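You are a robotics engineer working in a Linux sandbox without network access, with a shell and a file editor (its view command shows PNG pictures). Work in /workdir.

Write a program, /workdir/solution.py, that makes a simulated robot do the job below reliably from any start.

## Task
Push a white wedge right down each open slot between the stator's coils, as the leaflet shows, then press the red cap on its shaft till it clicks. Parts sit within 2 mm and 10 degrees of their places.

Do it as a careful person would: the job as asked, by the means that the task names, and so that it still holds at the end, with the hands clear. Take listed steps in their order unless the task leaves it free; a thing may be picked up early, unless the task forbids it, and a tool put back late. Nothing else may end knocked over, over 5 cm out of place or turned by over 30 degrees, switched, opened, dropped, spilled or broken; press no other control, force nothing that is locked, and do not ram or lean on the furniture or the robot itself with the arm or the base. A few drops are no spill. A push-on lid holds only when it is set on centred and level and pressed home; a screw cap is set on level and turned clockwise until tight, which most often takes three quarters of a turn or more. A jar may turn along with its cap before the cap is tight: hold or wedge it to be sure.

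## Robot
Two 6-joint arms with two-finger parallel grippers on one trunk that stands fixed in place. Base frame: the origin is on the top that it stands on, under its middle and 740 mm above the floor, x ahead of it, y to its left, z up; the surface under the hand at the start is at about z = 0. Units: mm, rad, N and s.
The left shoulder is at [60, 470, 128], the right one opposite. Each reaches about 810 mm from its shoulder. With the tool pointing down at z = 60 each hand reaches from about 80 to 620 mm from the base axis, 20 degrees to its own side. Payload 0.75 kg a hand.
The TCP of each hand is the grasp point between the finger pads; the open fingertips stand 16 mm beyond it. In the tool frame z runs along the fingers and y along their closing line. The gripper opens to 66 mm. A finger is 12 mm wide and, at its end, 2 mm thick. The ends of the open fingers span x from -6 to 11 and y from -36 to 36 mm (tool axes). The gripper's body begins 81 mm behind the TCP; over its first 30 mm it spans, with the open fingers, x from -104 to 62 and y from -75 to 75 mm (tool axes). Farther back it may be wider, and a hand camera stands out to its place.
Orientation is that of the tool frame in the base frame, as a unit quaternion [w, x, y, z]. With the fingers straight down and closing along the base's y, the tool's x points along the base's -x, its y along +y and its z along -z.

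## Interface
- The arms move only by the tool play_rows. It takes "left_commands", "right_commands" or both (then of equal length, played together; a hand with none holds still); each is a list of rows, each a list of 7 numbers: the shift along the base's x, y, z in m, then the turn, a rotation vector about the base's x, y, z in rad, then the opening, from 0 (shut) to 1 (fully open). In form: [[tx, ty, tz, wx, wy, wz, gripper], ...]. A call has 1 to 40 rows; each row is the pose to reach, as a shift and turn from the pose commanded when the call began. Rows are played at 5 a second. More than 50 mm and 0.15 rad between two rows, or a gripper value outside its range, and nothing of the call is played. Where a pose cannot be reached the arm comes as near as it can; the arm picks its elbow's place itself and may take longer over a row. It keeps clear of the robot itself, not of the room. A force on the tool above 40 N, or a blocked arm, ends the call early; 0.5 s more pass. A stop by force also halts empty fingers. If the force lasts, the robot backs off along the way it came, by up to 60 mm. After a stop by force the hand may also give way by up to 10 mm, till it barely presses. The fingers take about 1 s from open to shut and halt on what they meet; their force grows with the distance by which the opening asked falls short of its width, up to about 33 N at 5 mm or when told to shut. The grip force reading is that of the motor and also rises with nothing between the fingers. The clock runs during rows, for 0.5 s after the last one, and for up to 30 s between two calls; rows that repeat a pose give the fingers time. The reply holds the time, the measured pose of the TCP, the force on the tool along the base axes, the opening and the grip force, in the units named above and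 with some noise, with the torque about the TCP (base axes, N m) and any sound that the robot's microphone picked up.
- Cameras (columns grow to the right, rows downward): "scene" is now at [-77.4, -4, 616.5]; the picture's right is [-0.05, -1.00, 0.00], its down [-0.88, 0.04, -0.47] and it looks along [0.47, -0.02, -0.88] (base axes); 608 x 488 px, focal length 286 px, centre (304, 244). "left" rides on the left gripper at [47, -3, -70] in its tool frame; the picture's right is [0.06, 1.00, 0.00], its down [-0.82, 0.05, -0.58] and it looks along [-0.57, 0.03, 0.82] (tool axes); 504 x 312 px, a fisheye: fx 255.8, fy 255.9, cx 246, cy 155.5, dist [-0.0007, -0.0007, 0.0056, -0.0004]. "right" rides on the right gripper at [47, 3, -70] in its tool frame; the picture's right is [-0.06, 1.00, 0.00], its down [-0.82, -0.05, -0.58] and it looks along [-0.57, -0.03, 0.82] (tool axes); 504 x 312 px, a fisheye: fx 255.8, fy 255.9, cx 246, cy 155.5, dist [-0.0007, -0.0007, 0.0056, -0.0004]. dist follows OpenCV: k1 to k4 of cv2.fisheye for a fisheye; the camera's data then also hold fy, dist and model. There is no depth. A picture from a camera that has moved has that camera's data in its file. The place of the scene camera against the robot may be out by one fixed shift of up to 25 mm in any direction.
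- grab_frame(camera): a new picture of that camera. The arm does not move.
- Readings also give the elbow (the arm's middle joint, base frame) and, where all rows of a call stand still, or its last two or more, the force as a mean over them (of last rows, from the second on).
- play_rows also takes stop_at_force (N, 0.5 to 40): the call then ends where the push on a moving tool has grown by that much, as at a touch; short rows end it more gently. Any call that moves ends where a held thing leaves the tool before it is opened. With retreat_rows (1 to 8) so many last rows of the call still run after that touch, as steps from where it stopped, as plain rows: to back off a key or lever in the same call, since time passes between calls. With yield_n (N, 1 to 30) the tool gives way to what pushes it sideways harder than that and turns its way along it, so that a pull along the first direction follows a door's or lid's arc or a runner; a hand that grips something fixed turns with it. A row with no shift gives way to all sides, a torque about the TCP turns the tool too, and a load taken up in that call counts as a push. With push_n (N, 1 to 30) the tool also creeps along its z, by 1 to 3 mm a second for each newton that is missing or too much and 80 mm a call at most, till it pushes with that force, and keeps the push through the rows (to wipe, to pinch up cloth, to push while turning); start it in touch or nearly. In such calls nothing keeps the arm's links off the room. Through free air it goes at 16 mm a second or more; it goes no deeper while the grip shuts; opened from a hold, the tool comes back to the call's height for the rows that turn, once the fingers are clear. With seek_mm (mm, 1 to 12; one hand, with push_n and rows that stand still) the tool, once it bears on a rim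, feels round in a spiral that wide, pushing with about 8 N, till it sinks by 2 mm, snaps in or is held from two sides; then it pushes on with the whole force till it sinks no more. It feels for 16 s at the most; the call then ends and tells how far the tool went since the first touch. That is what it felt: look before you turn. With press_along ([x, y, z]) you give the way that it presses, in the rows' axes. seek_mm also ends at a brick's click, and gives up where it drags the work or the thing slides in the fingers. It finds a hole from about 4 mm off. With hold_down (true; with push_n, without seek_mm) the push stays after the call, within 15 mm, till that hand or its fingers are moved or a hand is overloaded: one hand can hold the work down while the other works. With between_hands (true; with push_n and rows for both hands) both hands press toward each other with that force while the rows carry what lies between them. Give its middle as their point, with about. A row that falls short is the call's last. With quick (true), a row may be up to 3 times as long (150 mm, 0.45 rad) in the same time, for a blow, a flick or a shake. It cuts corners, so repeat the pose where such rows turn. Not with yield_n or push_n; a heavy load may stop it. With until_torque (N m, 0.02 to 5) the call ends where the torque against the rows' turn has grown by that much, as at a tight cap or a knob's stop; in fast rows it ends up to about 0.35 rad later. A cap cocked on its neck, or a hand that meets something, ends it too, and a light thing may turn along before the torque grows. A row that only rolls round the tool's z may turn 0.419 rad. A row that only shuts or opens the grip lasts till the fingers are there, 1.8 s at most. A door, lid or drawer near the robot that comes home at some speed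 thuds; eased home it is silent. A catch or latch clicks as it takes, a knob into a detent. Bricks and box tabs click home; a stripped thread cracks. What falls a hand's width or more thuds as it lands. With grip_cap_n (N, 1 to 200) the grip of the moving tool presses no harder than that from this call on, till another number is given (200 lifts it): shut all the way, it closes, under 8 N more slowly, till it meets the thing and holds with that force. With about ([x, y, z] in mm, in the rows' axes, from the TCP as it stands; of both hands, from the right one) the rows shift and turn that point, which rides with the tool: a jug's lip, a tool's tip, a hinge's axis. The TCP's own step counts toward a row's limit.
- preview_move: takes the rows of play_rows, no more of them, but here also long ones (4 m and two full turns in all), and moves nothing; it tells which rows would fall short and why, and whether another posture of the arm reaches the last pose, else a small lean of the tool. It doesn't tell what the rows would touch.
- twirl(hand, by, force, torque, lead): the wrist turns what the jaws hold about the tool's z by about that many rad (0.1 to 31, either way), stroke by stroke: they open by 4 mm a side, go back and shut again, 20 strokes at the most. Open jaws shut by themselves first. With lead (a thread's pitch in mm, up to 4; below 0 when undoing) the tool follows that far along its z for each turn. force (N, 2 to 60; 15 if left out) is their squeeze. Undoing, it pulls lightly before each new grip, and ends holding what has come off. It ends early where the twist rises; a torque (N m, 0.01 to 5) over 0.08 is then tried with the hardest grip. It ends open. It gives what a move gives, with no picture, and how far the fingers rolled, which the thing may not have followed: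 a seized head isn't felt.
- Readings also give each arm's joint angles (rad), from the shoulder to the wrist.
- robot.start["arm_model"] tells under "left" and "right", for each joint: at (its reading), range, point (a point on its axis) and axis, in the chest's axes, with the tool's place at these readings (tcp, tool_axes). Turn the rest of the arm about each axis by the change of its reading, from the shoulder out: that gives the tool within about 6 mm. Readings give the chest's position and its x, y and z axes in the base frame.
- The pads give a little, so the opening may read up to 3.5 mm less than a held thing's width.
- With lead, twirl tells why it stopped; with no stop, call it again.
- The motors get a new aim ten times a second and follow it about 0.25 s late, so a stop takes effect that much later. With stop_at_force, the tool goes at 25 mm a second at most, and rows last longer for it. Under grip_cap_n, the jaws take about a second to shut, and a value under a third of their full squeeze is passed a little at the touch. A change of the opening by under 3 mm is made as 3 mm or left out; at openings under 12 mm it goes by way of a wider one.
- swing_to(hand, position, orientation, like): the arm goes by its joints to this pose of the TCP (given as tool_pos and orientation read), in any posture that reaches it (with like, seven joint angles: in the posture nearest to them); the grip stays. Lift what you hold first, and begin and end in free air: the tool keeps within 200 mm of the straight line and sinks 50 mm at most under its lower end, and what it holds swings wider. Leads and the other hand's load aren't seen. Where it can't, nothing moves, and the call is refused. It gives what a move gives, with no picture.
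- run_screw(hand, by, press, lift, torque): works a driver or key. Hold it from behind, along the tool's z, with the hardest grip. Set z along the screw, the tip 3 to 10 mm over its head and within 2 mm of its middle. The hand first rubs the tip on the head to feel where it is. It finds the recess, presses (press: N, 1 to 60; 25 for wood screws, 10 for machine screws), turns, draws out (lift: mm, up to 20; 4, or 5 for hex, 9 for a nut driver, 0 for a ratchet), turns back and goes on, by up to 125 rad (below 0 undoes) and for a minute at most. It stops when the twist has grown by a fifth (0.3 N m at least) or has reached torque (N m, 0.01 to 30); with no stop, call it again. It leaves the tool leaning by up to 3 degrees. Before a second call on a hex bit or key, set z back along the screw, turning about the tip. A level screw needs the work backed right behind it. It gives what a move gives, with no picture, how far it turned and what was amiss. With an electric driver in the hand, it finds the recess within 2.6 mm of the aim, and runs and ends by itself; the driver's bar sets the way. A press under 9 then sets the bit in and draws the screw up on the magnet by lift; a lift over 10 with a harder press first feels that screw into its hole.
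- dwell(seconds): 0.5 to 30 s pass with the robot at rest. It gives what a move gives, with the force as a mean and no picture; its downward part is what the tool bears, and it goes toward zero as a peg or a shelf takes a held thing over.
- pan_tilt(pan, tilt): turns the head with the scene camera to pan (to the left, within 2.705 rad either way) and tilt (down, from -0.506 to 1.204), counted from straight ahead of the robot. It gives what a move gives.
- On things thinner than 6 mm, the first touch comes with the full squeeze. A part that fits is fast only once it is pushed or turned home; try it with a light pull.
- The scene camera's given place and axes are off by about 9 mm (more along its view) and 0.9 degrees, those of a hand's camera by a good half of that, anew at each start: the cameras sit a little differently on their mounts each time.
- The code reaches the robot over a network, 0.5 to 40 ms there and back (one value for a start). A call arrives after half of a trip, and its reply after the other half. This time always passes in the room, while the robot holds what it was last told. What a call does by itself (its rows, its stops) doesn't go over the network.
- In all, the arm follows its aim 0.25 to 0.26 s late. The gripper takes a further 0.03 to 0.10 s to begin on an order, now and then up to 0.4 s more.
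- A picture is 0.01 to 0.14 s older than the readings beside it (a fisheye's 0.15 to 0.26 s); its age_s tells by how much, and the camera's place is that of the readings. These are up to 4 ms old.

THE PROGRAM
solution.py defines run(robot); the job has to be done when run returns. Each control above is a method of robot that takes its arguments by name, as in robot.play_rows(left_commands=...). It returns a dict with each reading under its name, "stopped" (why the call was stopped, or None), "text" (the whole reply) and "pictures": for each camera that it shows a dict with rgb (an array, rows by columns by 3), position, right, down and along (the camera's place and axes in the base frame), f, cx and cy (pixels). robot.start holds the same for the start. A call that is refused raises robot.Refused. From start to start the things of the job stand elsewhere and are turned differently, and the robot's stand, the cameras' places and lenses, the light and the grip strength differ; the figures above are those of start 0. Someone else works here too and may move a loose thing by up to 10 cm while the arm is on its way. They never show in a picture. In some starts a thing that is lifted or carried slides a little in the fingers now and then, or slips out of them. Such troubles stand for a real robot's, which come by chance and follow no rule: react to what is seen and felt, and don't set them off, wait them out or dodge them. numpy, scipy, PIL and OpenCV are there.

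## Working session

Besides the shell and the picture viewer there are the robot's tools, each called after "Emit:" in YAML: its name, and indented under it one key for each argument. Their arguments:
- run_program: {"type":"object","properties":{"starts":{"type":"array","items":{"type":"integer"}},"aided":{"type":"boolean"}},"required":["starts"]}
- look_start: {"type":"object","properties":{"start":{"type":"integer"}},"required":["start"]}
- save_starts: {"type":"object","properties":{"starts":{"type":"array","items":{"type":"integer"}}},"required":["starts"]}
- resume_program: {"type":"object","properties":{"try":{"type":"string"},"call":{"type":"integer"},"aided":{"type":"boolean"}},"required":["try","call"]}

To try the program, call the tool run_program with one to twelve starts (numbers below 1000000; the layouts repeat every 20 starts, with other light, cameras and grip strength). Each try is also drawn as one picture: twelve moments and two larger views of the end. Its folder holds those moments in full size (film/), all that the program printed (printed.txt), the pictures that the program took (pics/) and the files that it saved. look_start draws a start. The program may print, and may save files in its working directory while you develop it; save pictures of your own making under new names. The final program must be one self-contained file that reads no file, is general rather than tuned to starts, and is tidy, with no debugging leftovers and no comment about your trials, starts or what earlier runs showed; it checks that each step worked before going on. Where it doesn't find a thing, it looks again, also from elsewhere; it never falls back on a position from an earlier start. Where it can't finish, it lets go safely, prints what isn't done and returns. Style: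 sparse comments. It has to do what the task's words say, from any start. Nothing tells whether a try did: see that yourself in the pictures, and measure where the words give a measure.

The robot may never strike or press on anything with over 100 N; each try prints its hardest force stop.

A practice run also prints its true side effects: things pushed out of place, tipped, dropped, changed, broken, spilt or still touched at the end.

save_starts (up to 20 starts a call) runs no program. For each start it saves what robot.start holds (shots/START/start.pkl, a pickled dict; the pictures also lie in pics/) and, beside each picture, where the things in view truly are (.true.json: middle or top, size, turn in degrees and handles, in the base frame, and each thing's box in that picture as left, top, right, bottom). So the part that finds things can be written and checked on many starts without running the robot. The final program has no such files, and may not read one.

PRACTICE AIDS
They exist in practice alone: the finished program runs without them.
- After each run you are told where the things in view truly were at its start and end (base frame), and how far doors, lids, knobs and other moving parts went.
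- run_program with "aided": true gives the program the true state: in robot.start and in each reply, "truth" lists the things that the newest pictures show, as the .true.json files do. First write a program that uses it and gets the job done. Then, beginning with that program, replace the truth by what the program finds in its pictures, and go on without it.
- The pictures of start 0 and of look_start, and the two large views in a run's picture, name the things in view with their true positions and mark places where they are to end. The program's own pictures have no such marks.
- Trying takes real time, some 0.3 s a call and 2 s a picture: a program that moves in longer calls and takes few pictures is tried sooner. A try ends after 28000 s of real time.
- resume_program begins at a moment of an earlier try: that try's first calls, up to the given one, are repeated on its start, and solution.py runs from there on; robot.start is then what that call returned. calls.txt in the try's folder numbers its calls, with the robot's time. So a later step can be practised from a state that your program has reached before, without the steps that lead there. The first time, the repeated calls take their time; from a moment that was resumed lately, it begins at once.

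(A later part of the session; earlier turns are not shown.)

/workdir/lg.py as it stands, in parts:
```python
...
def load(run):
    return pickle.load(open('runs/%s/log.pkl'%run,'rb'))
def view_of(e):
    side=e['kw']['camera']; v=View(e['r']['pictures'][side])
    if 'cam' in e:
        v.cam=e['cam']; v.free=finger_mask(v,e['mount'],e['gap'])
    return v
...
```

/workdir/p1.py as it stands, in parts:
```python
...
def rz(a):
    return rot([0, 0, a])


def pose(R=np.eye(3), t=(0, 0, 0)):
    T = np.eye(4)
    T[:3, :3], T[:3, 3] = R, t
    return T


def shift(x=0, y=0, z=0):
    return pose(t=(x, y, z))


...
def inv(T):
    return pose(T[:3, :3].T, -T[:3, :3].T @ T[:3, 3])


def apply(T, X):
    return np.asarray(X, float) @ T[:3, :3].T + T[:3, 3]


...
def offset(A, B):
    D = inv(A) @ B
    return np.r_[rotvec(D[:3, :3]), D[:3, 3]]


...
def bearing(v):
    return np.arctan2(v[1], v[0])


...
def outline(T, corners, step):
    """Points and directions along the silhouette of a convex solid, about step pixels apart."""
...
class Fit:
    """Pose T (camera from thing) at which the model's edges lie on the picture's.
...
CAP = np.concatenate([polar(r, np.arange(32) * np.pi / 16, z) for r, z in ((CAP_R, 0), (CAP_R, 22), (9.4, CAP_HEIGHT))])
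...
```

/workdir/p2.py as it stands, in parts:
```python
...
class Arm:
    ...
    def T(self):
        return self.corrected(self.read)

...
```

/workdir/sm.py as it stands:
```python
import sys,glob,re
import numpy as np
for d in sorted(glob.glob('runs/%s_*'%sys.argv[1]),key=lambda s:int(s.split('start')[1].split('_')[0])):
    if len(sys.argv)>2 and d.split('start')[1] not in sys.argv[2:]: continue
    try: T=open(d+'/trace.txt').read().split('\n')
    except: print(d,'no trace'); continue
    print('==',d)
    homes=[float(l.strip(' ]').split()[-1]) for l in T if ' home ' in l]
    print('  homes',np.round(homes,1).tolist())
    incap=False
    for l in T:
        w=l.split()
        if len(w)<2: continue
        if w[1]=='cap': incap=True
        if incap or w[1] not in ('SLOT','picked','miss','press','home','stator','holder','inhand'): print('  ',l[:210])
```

View /workdir/pics/v.png

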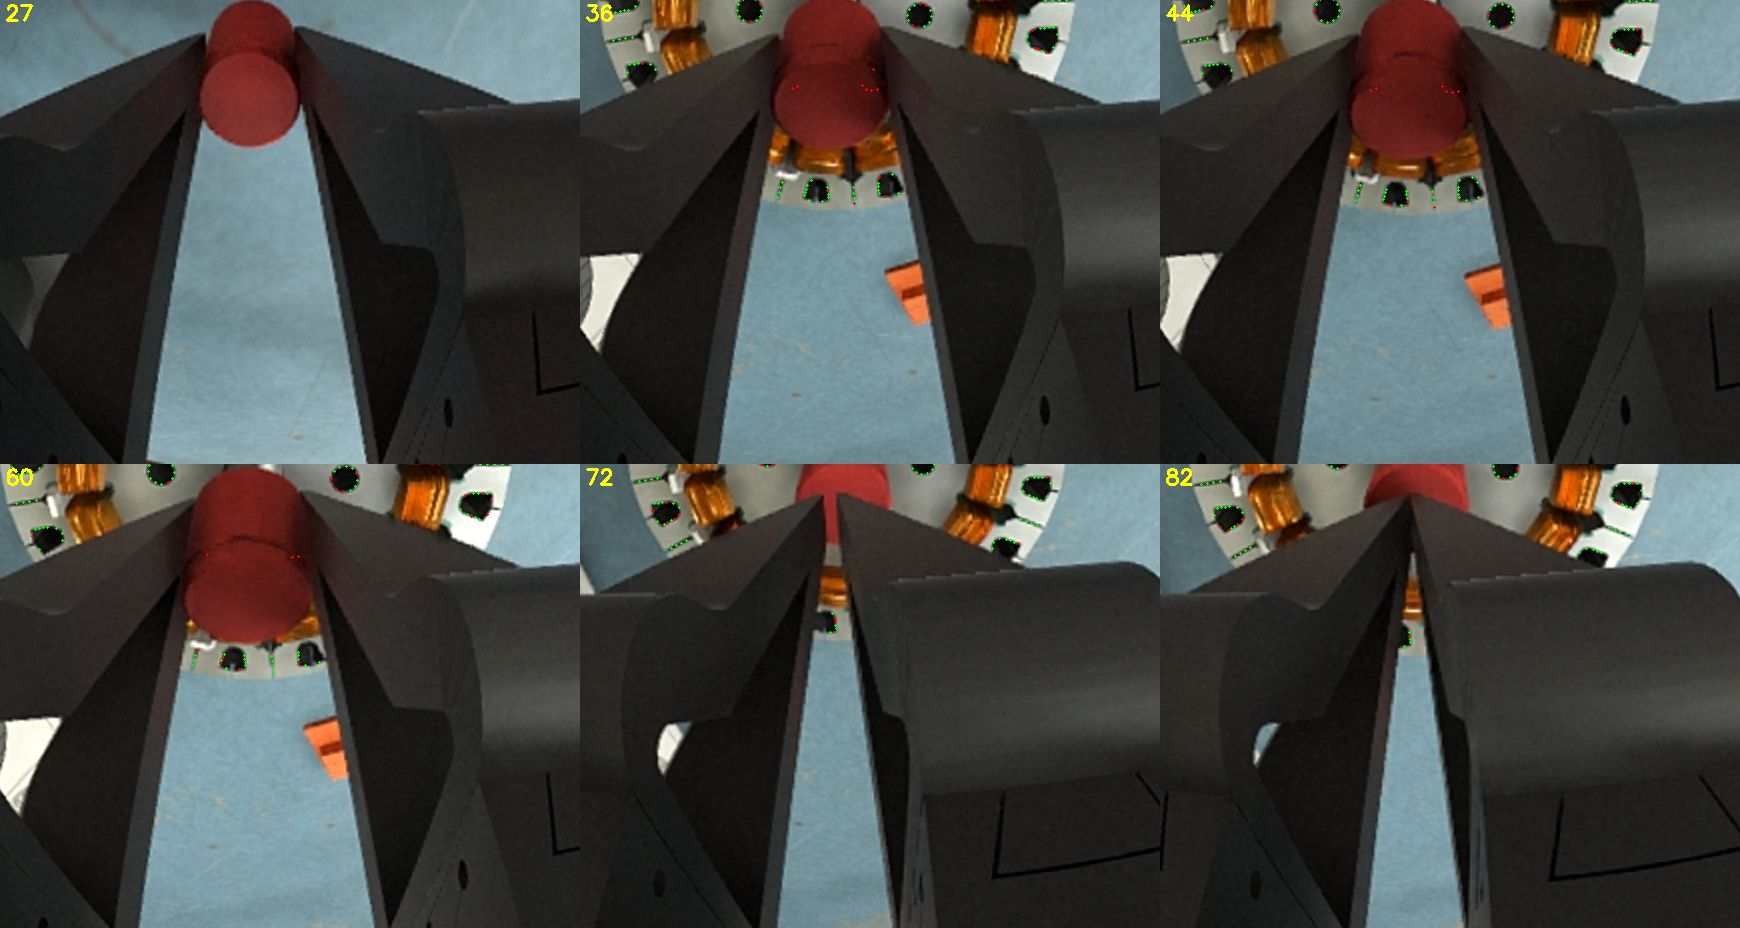

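```bash
cd /workdir && cat > t7.py <<'E'
import sys,glob
from lg import *
for d in sorted(glob.glob('runs/%s*'%sys.argv[1])):
    st,L=load(d[5:]); on=False; print('==',d)
    for i in range(1,len(L)):
        e=L[i]; r=e.get('r')
        if not r: continue
        if not (set(e['who'][1:5]) & {'start_cap','click_cap'} or (e['who'][1:3] in (['grip','pick_cap'],) and r[e['side']+'_finger_gap']>5 and r[e['side']+'_finger_gap']<30) or e['who'][1:4]==['move','rise','pick_cap']): continue
        if e['call']=='grab_frame': 
            if 'held' in e: held=e['held']
            continue
        if 'click_cap' in e['who'] and e['who'][1]!='press': continue
        tr=r.get('truth'); 
        if isinstance(tr,dict): tr=tr.get('things')
        c=[t for t in (tr or []) if 'cap' in t['name']]
        side=e.get('side') or 'left'
        print(' ',i,e['who'][1],[([int(x) for x in t['centre']],t['tilt']) for t in c], r.get(side+'_finger_gap'), r.get(side+'_finger_force'))
E
python3 t7.py 019 | head -120; python3 sm.py 019 | grep -E "==|held|miss"
```

```text
== runs/019_start1
== runs/019_start12
  20 grip [([139, -74, 12], 1)] 19.1 3.5
  21 move [([140, -74, 38], 1)] 19.1 3.5
  23 move [([262, 0, 172], 3)] 19.1 3.4
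  25 land [([260, 0, 156], 3)] 19.3 3.7
  27 press [([260, 0, 141], 1)] 20.5 4.9
  28 grip [([260, 0, 140], 1)] 20.0 15.3
  29 press [([260, 0, 131], 0)] 20.0 15.2
  31 relax [([260, 0, 131], 0)] 20.0 15.2
  32 grip [([260, 0, 131], 0)] 36.0 0.1
  38 press [([260, 0, 131], 0)] 0.0 25.5
  39 press [([260, 0, 130], 0)] 0.0 25.3
== runs/019_start13
  20 grip [([90, -81, 12], 0)] 17.8 5.7
  21 move [([90, -81, 37], 0)] 17.9 3.5
  23 move [([262, 0, 172], 0)] 17.9 3.2
  25 land [([261, 1, 153], 1)] 19.2 6.0
  27 press [([261, 1, 141], 7)] 19.8 4.2
  28 grip [([261, 1, 141], 7)] 19.5 13.4
  29 press [([261, 1, 141], 7)] 19.6 12.5
  31 relax [([260, 1, 140], 6)] 19.5 13.2
  32 grip [([260, 0, 131], 0)] 35.5 0.0
  36 press [([260, 0, 130], 1)] 0.0 17.7
== runs/019_start17
  20 grip [([87, -107, 12], 1)] 18.4 2.4
  21 move [([87, -107, 37], 1)] 18.4 2.4
  23 move [([259, 1, 160], 4)] 18.4 2.1
  25 land [([260, 2, 149], 2)] 19.4 5.3
  26 land [([261, 2, 150], 2)] 19.7 3.0
  28 land [([261, 1, 149], 2)] 19.7 3.5
  30 press [([260, 1, 139], 6)] 20.1 2.8
  31 grip [([260, 1, 139], 6)] 19.4 13.4
  32 press [([260, 0, 138], 5)] 19.4 13.7
  34 relax [([260, 0, 137], 5)] 19.4 13.1
  35 grip [([260, 0, 131], 0)] 35.4 0.1
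  39 press [([260, 0, 131], 3)] 0.0 22.2
  40 press [([260, 0, 130], 1)] 0.0 22.8
== runs/019_start18
  25 grip [([156, -131, 12], 1)] 16.0 0.9
  26 move [([158, -131, 37], 0)] 17.5 4.2
  28 move [([260, 0, 172], 1)] 17.5 5.3
  30 land [([261, 1, 149], 3)] 19.8 4.5
  32 land [([260, 1, 150], 3)] 19.8 4.6
  33 land [([261, 1, 151], 3)] 19.8 5.2
  35 press [([261, 1, 143], 9)] 19.8 5.2
  37 move [([261, 2, 160], 9)] 19.8 5.1
  39 land [([261, 2, 149], 8)] 19.8 4.5
  41 land [([261, 1, 149], 8)] 19.8 4.8
  43 press [([261, 2, 144], 12)] 19.8 5.0
  45 move [([262, 3, 161], 11)] 19.8 4.7
  47 land [([261, 2, 151], 8)] 19.8 5.0
  49 press [([261, 2, 144], 11)] 19.8 5.3
  51 move [([261, 2, 160], 11)] 19.8 5.1
  53 land [([260, 1, 152], 8)] 19.8 4.1
  55 land [([261, 2, 150], 8)] 19.8 5.0
  57 press [([261, 2, 145], 14)] 19.8 5.5
  58 grip [([261, 2, 145], 14)] 19.4 15.6
  59 press [([261, 2, 144], 13)] 19.4 15.4
  61 relax [([261, 2, 144], 12)] 19.4 14.7
  62 grip [([261, 2, 144], 12)] 36.5 0.1
  68 press [([262, 1, 143], 13)] 0.0 23.5
  69 press [([261, 1, 143], 11)] 0.0 22.9
  70 press [([261, 1, 142], 10)] 0.0 22.8
  71 press [([260, 0, 131], 0)] 0.0 0.1
  79 press [([260, 0, 131], 0)] 0.0 0.1
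  80 press [([260, 1, 131], 0)] 0.0 0.3
  81 press [([260, 1, 130], 1)] 0.0 0.0
== runs/019_start19
== runs/019_start2
  25 grip [([232, -74, 12], 1)] 19.0 2.4
  26 move [([231, -73, 40], 1)] 19.0 2.6
  28 move [([311, 50, 178], 4)] 19.0 2.6
  30 land [([309, 49, 156], 6)] 19.4 3.4
  32 press [([310, 50, 142], 3)] 19.8 5.6
  33 grip [([310, 50, 142], 3)] 19.8 13.6
  34 press [([310, 50, 131], 2)] 19.8 13.5
  36 relax [([310, 50, 133], 2)] 19.8 13.9
  37 grip [([310, 50, 131], 0)] 35.7 0.1
  59 press [([310, 50, 131], 1)] 0.0 22.0
  60 press [([310, 50, 130], 0)] 0.0 22.8
== runs/019_start9
  20 grip [([159, 43, 12], 0)] 18.8 2.7
  21 move [([159, 43, 41], 1)] 18.8 2.8
  23 move [([139, -50, 172], 3)] 18.8 2.7
  25 land [([140, -49, 155], 5)] 19.3 4.1
  27 press [([140, -49, 141], 4)] 20.2 4.1
  28 grip [([140, -49, 141], 4)] 19.6 15.0
  29 press [([140, -50, 131], 3)] 19.6 14.8
  31 relax [([140, -50, 131], 3)] 19.6 14.6
  32 grip [([140, -50, 131], 0)] 35.8 0.1
  36 press [([140, -50, 130], 1)] 0.0 25.8
== runs/019_start1
== runs/019_start2
   27 cap held [ 6.57  0.   23.72] [-0.19 -3.63 -0.   -0.37 -0.01 -0.26] 44 0.75 19.00
   29 cap held [ 6.31  0.01 24.09] [-0.33 -1.   -0.    0.15 -0.02 -0.04] 44 0.77 19.00
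   31   miss [-0.31 -0.61]
== runs/019_start9
   22 cap held [ 8.03  0.   22.23] [-0.26 -1.15 -0.    0.37 -0.11  1.09] 34 0.69 18.80
   24 cap held [ 7.8   0.11 21.1 ] [ 0.13 -1.6   0.    0.18  0.02 -0.03] 35 0.73 18.80
   26   miss [0.2 0.2]
== runs/019_start12
   22 cap held [ 6.54  0.   24.14] [-0.43 -1.87 -0.    0.25  0.07  0.18] 39 0.80 19.10
   24 cap held [ 6.71 -0.07 23.89] [-0.09  0.52  0.    0.02 -0.1  -0.1 ] 39 0.76 19.10
   26   miss [-0.5  -0.63]
== runs/019_start13
   22 cap held [ 2.54  0.   23.84] [-0.01  0.54  0.    0.03 -0.16  0.33] 23 0.46 17.90
   24 cap held [ 2.57  0.16 23.51] [-0.16  0.81 -0.    0.53  0.15  0.89] 31 0.61 17.90
   26   miss [-0.01 -0.1 ]
== runs/019_start17
   22 cap held [ 3.49  0.   23.84] [-0.33  3.7  -0.    0.47  0.03  1.99] 37 0.74 18.40
   24 cap held [ 3.97 -0.03 21.85] [ 0.36 -0.45  0.    0.47  0.14  1.04] 27 0.54 18.40
   29   miss [ 0.22 -0.15]
== runs/019_start18
   27 cap held [ 2.16  0.   24.05] [ 0.67  0.35 -0.   -0.13  0.06  1.19] 35 0.71 17.50
   29 cap held [ 2.04 -0.06 22.86] [ 0.24  1.77 -0.    0.48 -0.05  1.53] 36 0.75 17.50
   34   miss [ 0.19 -0.4 ]
   38 cap held [ 2.52  0.02 21.33] [-0.    0.16  0.    1.55 -0.13  3.02] 32 0.67 19.80
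   42   miss [0.66 0.33]
   46 cap held [ 4.19  0.21 18.38] [-0.29 -1.85 -0.    0.6   0.24  3.09] 27 0.57 19.80
   48   miss [0.28 0.16]
   52 cap held [ 4.92  0.03 15.31] [ 0.14 -1.43 -0.    0.26  0.17  2.11] 26 0.57 19.80
   56   miss [-0.09 -0.14]
== runs/019_start19
```

```bash
cd /workdir && cat > t8.py <<'E'
import sys,glob
from lg import *
for d in sorted(glob.glob('runs/01[89]*')):
    try: st,L=load(d[5:])
    except: continue
    held0=None; print('==',d)
    for i in range(1,len(L)):
        e=L[i]; r=e.get('r')
        if e.get('tag')=='cap': pre=e
        if 'fit2' not in e: continue
        v=view_of(e)
        if held0 is None:
            p=(pre['cam']@pre['fit']['T'])[:3,3]; T=pre['cam']@inv(pre['mount'])
            held0=inv(T)@pose(rz(bearing(T[:,0])),p); held0[1,3]=0
        tr=r.get('truth'); tr=tr.get('things') if isinstance(tr,dict) else tr
        c=[t['tilt'] for t in tr if 'cap' in t['name']]
        out=[]
        for k in (0,1):
            w=min(e['gap']+1.3,21)
            shape=CAP*[1+k*(21-w)/21,w/21,1]-[0,0,9]
            g=inv(e['mount'])@held0@shift(z=9)
            f=Fit(v,g,lambda T: outline(T,shape,2),less_red,(14,8,4,2,2),(.01,.15,.001,1,1,3))
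            o=offset(g,f.T); out.append('[%5.1f° x%5.1f z%5.1f %.2f]'%(o[1]*57,o[3],o[5],f.share))
        print(' ',i,'gap',e['gap'],'tilt',c,*out)
E
python3 t8.py
```

```text
== runs/018_start10
== runs/018_start11
== runs/018_start12
== runs/018_start13
== runs/018_start14
== runs/018_start5
== runs/019_start1
== runs/019_start12
  22 gap 19.1 tilt [1] [  5.7° x  0.0 z  2.8 0.77] [  3.8° x -0.8 z  2.2 0.65]
  24 gap 19.1 tilt [3] [  6.6° x  0.0 z  2.7 0.83] [  5.5° x -0.8 z  2.0 0.74]
== runs/019_start13
  22 gap 17.9 tilt [0] [  0.4° x -0.4 z  1.5 0.80] [ 10.3° x  0.3 z  2.9 0.76]
  24 gap 17.9 tilt [0] [ -0.7° x -0.3 z  1.4 0.74] [  6.9° x -0.3 z  1.7 0.78]
== runs/019_start17
  22 gap 18.4 tilt [1] [ -0.0° x -0.4 z  1.6 0.70] [  5.5° x -0.1 z  2.3 0.69]
  24 gap 18.4 tilt [4] [ -1.4° x -0.3 z  1.7 0.48] [  1.7° x -0.7 z  0.9 0.67]
== runs/019_start18
  27 gap 17.5 tilt [0] [ -1.5° x -0.7 z  1.7 0.80] [  9.1° x -0.2 z  3.1 0.79]
  29 gap 17.5 tilt [1] [ -3.9° x -1.1 z  0.8 0.69] [  7.5° x -0.6 z  2.2 0.80]
  38 gap 19.8 tilt [9] [ -7.2° x -0.4 z  1.6 0.80] [ -7.2° x -0.4 z  1.6 0.80]
  46 gap 19.8 tilt [11] [-10.9° x -0.1 z  4.8 0.72] [-10.9° x -0.1 z  4.8 0.72]
  52 gap 19.8 tilt [11] [-10.7° x  0.3 z  7.7 0.73] [-10.7° x  0.3 z  7.7 0.73]
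== runs/019_start19
== runs/019_start2
  27 gap 19.0 tilt [1] [  1.7° x -0.3 z  2.2 0.64] [ -1.0° x -1.3 z  1.2 0.69]
  29 gap 19.0 tilt [4] [  2.5° x -0.1 z  2.3 0.72] [  0.8° x -1.1 z  1.4 0.80]
== runs/019_start9
  22 gap 18.8 tilt [1] [  3.3° x  0.1 z  2.0 0.90] [  0.7° x -0.4 z  1.7 0.79]
  24 gap 18.8 tilt [3] [  0.9° x -0.3 z  1.7 0.75] [ -1.1° x -0.8 z  1.5 0.71]
```

```bash
cd /workdir && cat > t9.py <<'E'
import sys,glob
from lg import *
for d in sorted(glob.glob('runs/%s*'%sys.argv[1])):
    try: st,L=load(d[5:])
    except: continue
    held0=None; print('==',d)
    for i in range(1,len(L)):
        e=L[i]; r=e.get('r')
        if e.get('tag')=='cap': pre=e
        if not('start_cap' in e['who'] and e['call']=='grab_frame' and 'S' in e): continue
        v=view_of(e)
        if held0 is None:
            p=(pre['cam']@pre['fit']['T'])[:3,3]; T=pre['cam']@inv(pre['mount'])
            held0=inv(T)@pose(rz(bearing(T[:,0])),p); held0[1,3]=0
        tr=r.get('truth'); tr=tr.get('things') if isinstance(tr,dict) else tr
        c=[t for t in tr if 'cap' in t['name']][0]; s=[t for t in tr if 'stator' in t['name']][0]
        w=min(e['gap']+1.3,21)
        shape=CAP*[1,w/21,1]-[0,0,9]
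        g=inv(e['mount'])@held0@shift(z=9)
        f=Fit(v,g,lambda T: outline(T,shape,2),less_red,(14,8,4,2,2),(.01,.15,.001,1,1,3))
        cam=e['S']@inv(e['fit']['T']); o=e['S'][:3,3]*[1,1,0]
        true=np.array(c['centre'])-np.array(s['centre'])*[1,1,0]
        def show(T): X=cam@T; return (apply(X,[0,0,3])-o-true).round(1), round(np.degrees(np.arccos(X[2,2])))
        print(' ',i,'gap',e['gap'],'true',true,c['tilt'],'pre',*show(g),'fit',*show(f.T),round(f.share,2))
E
python3 t9.py 019
```

```text
== runs/019_start1
== runs/019_start12
  24 gap 19.1 true [  2.   0. 172.] 3 pre [ 0.4  0.4 -3.2] 3 fit [ 0.3  0.  -0.6] 9 0.83
  26 gap 19.3 true [  0.   0. 156.] 3 pre [-0.7  0.1 -2. ] 2 fit [-0.5  0.4  0.2] 6 0.61
  30 gap 20.0 true [  0.   0. 131.] 0 pre [-0.1  0.6 -3.3] 1 fit [ 0.3  1.1 -1.1] 2 0.63
== runs/019_start13
  24 gap 17.9 true [  2.   0. 172.] 0 pre [-0.6 -0.7 -0.8] 0 fit [-0.5 -0.4  0.6] 1 0.74
  26 gap 19.2 true [  1.   1. 153.] 1 pre [-1.1 -1.  -0.2] 1 fit [-1.  -0.9  1.6] 0 0.72
  30 gap 19.6 true [  1.   1. 141.] 7 pre [-0.6 -0.5 -1.6] 2 fit [-0.4 -0.2  0.2] 8 0.51
== runs/019_start17
  24 gap 18.4 true [ -1.   1. 160.] 4 pre [-0.7 -0.6  0.8] 4 fit [-0.5 -0.2  2.6] 5 0.48
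  27 gap 19.7 true [  1.   2. 150.] 2 pre [-1.  -0.2  0.2] 2 fit [-0.7 -0.1  0.7] 3 0.6
  29 gap 19.7 true [  1.   1. 149.] 2 pre [-1.1 -0.3  0.9] 2 fit [-0.8 -0.1  1.2] 3 0.5
  33 gap 19.4 true [  0.   0. 138.] 5 pre [ 0.4  0.8 -0.6] 4 fit [0.3 0.4 0.8] 5 0.67
== runs/019_start18
  29 gap 17.5 true [  0.   0. 172.] 1 pre [-0.9 -1.1 -0.6] 1 fit [-0.4  0.1  0.2] 3 0.69
  31 gap 19.8 true [  1.   1. 149.] 3 pre [-0.9 -1.  -0.3] 2 fit [-0.6 -0.3  1.6] 3 0.71
  34 gap 19.8 true [  1.   1. 151.] 3 pre [-1.2 -1.  -0.5] 2 fit [-1.  -0.4  1.6] 3 0.79
  36 gap 19.8 true [  1.   1. 143.] 9 pre [-0.5 -0.4 -1.4] 3 fit [-0.2  0.3  0.2] 10 0.79
  38 gap 19.8 true [  1.   2. 160.] 9 pre [-0.2 -0.6 -1.3] 2 fit [0.2 0.1 0.2] 9 0.8
  40 gap 19.8 true [  1.   2. 149.] 8 pre [-0.7 -0.3 -1. ] 2 fit [-0.3  0.4  0.5] 9 0.69
  42 gap 19.8 true [  1.   1. 149.] 8 pre [ 0.  -0.4 -0.7] 2 fit [0.5 0.7 0.2] 10 0.69
  44 gap 19.8 true [  1.   2. 144.] 12 pre [-0.2 -0.6 -5.3] 3 fit [ 0.3  0.3 -0.7] 14 0.64
  46 gap 19.8 true [  2.   3. 161.] 11 pre [-0.7 -0.7 -5.7] 3 fit [-0.2 -0.1 -0.9] 13 0.72
  48 gap 19.8 true [  1.   2. 151.] 8 pre [-0.  -0.3 -5. ] 1 fit [ 0.4  0.2 -0.3] 11 0.7
  50 gap 19.8 true [  1.   2. 144.] 11 pre [-0.1 -0.2 -8.3] 1 fit [ 0.3  0.1 -1. ] 13 0.65
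  52 gap 19.8 true [  1.   2. 160.] 11 pre [-0.3 -0.2 -8.1] 1 fit [ 0.1 -0.  -0.5] 11 0.73
  54 gap 19.8 true [  0.   1. 152.] 8 pre [ 0.   0.6 -8.2] 3 fit [ 0.4  0.9 -1.3] 11 0.75
  56 gap 19.8 true [  1.   2. 150.] 8 pre [-0.2  0.5 -8.1] 2 fit [ 0.2  0.7 -1. ] 11 0.75
  60 gap 19.4 true [  1.   2. 144.] 13 pre [  0.2   0.6 -11.5] 1 fit [ 1.3  1.8 -4.5] 18 0.36
== runs/019_start19
== runs/019_start2
  29 gap 19.0 true [  1.   0. 178.] 4 pre [ 0.3 -0.5 -2.3] 5 fit [ 0.1 -0.7 -0. ] 7 0.72
  31 gap 19.4 true [ -1.  -1. 156.] 6 pre [-0.1  0.3 -2.1] 6 fit [ 0.   0.6 -0.1] 6 0.75
  35 gap 19.8 true [  0.   0. 131.] 2 pre [-0.1  0.1 -2.5] 3 fit [ 0.3  0.7 -0.8] 1 0.92
== runs/019_start9
  24 gap 18.8 true [ -1.   0. 172.] 3 pre [ 0.3 -0.8 -1.8] 2 fit [ 0.4 -1.  -0.1] 3 0.75
  26 gap 19.3 true [  0.   1. 155.] 5 pre [-0.2 -1.2 -1.1] 4 fit [-0.3 -0.8  0.8] 5 0.84
  30 gap 19.6 true [  0.   0. 131.] 3 pre [ 0.2 -1.  -2.7] 1 fit [ 0.1 -0.8 -0.7] 1 0.92
```

```bash
cd /workdir && sed 's/(.01,.15,.001,1,1,3)/(.01,.008,.001,1,1,2)/' t9.py > t9b.py && python3 t9b.py 019 | grep -v -E "^  (3[6-9]|[4-6][0-9]) "
```

```text
== runs/019_start1
== runs/019_start12
  24 gap 19.1 true [  2.   0. 172.] 3 pre [ 0.4  0.4 -3.2] 3 fit [ 0.7  0.8 -1. ] 3 0.75
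  26 gap 19.3 true [  0.   0. 156.] 3 pre [-0.7  0.1 -2. ] 2 fit [-0.4  0.7  0.1] 3 0.52
  30 gap 20.0 true [  0.   0. 131.] 0 pre [-0.1  0.6 -3.3] 1 fit [ 0.3  1.1 -1.1] 1 0.6
== runs/019_start13
  24 gap 17.9 true [  2.   0. 172.] 0 pre [-0.6 -0.7 -0.8] 0 fit [-0.5 -0.5  0.8] 0 0.78
  26 gap 19.2 true [  1.   1. 153.] 1 pre [-1.1 -1.  -0.2] 1 fit [-0.9 -0.6  1.1] 0 0.84
  30 gap 19.6 true [  1.   1. 141.] 7 pre [-0.6 -0.5 -1.6] 2 fit [-0.9 -1.2  1.9] 2 0.54
== runs/019_start17
  24 gap 18.4 true [ -1.   1. 160.] 4 pre [-0.7 -0.6  0.8] 4 fit [-0.7 -0.4  3.2] 4 0.6
  27 gap 19.7 true [  1.   2. 150.] 2 pre [-1.  -0.2  0.2] 2 fit [-0.7 -0.2  0.9] 2 0.52
  29 gap 19.7 true [  1.   1. 149.] 2 pre [-1.1 -0.3  0.9] 2 fit [-0.9 -0.3  1.5] 2 0.52
  33 gap 19.4 true [  0.   0. 138.] 5 pre [ 0.4  0.8 -0.6] 4 fit [0.3 0.2 1.3] 4 0.75
== runs/019_start18
  29 gap 17.5 true [  0.   0. 172.] 1 pre [-0.9 -1.1 -0.6] 1 fit [-0.9 -0.8  1.8] 1 0.81
  31 gap 19.8 true [  1.   1. 149.] 3 pre [-0.9 -1.  -0.3] 2 fit [-0.8 -0.5  2.1] 1 0.65
  34 gap 19.8 true [  1.   1. 151.] 3 pre [-1.2 -1.  -0.5] 2 fit [-1.1 -0.6  2. ] 2 0.81
== runs/019_start19
== runs/019_start2
  29 gap 19.0 true [  1.   0. 178.] 4 pre [ 0.3 -0.5 -2.3] 5 fit [ 0.5 -0.2 -0.4] 5 0.69
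  31 gap 19.4 true [ -1.  -1. 156.] 6 pre [-0.1  0.3 -2.1] 6 fit [ 0.1  0.7 -0.1] 6 0.75
  35 gap 19.8 true [  0.   0. 131.] 2 pre [-0.1  0.1 -2.5] 3 fit [ 0.1  0.4 -0.6] 3 0.92
== runs/019_start9
  24 gap 18.8 true [ -1.   0. 172.] 3 pre [ 0.3 -0.8 -1.8] 2 fit [ 0.4 -1.  -0.1] 2 0.75
  26 gap 19.3 true [  0.   1. 155.] 5 pre [-0.2 -1.2 -1.1] 4 fit [-0.3 -0.8  0.8] 4 0.82
  30 gap 19.6 true [  0.   0. 131.] 3 pre [ 0.2 -1.  -2.7] 1 fit [ 0.1 -0.9 -0.7] 1 0.92
```

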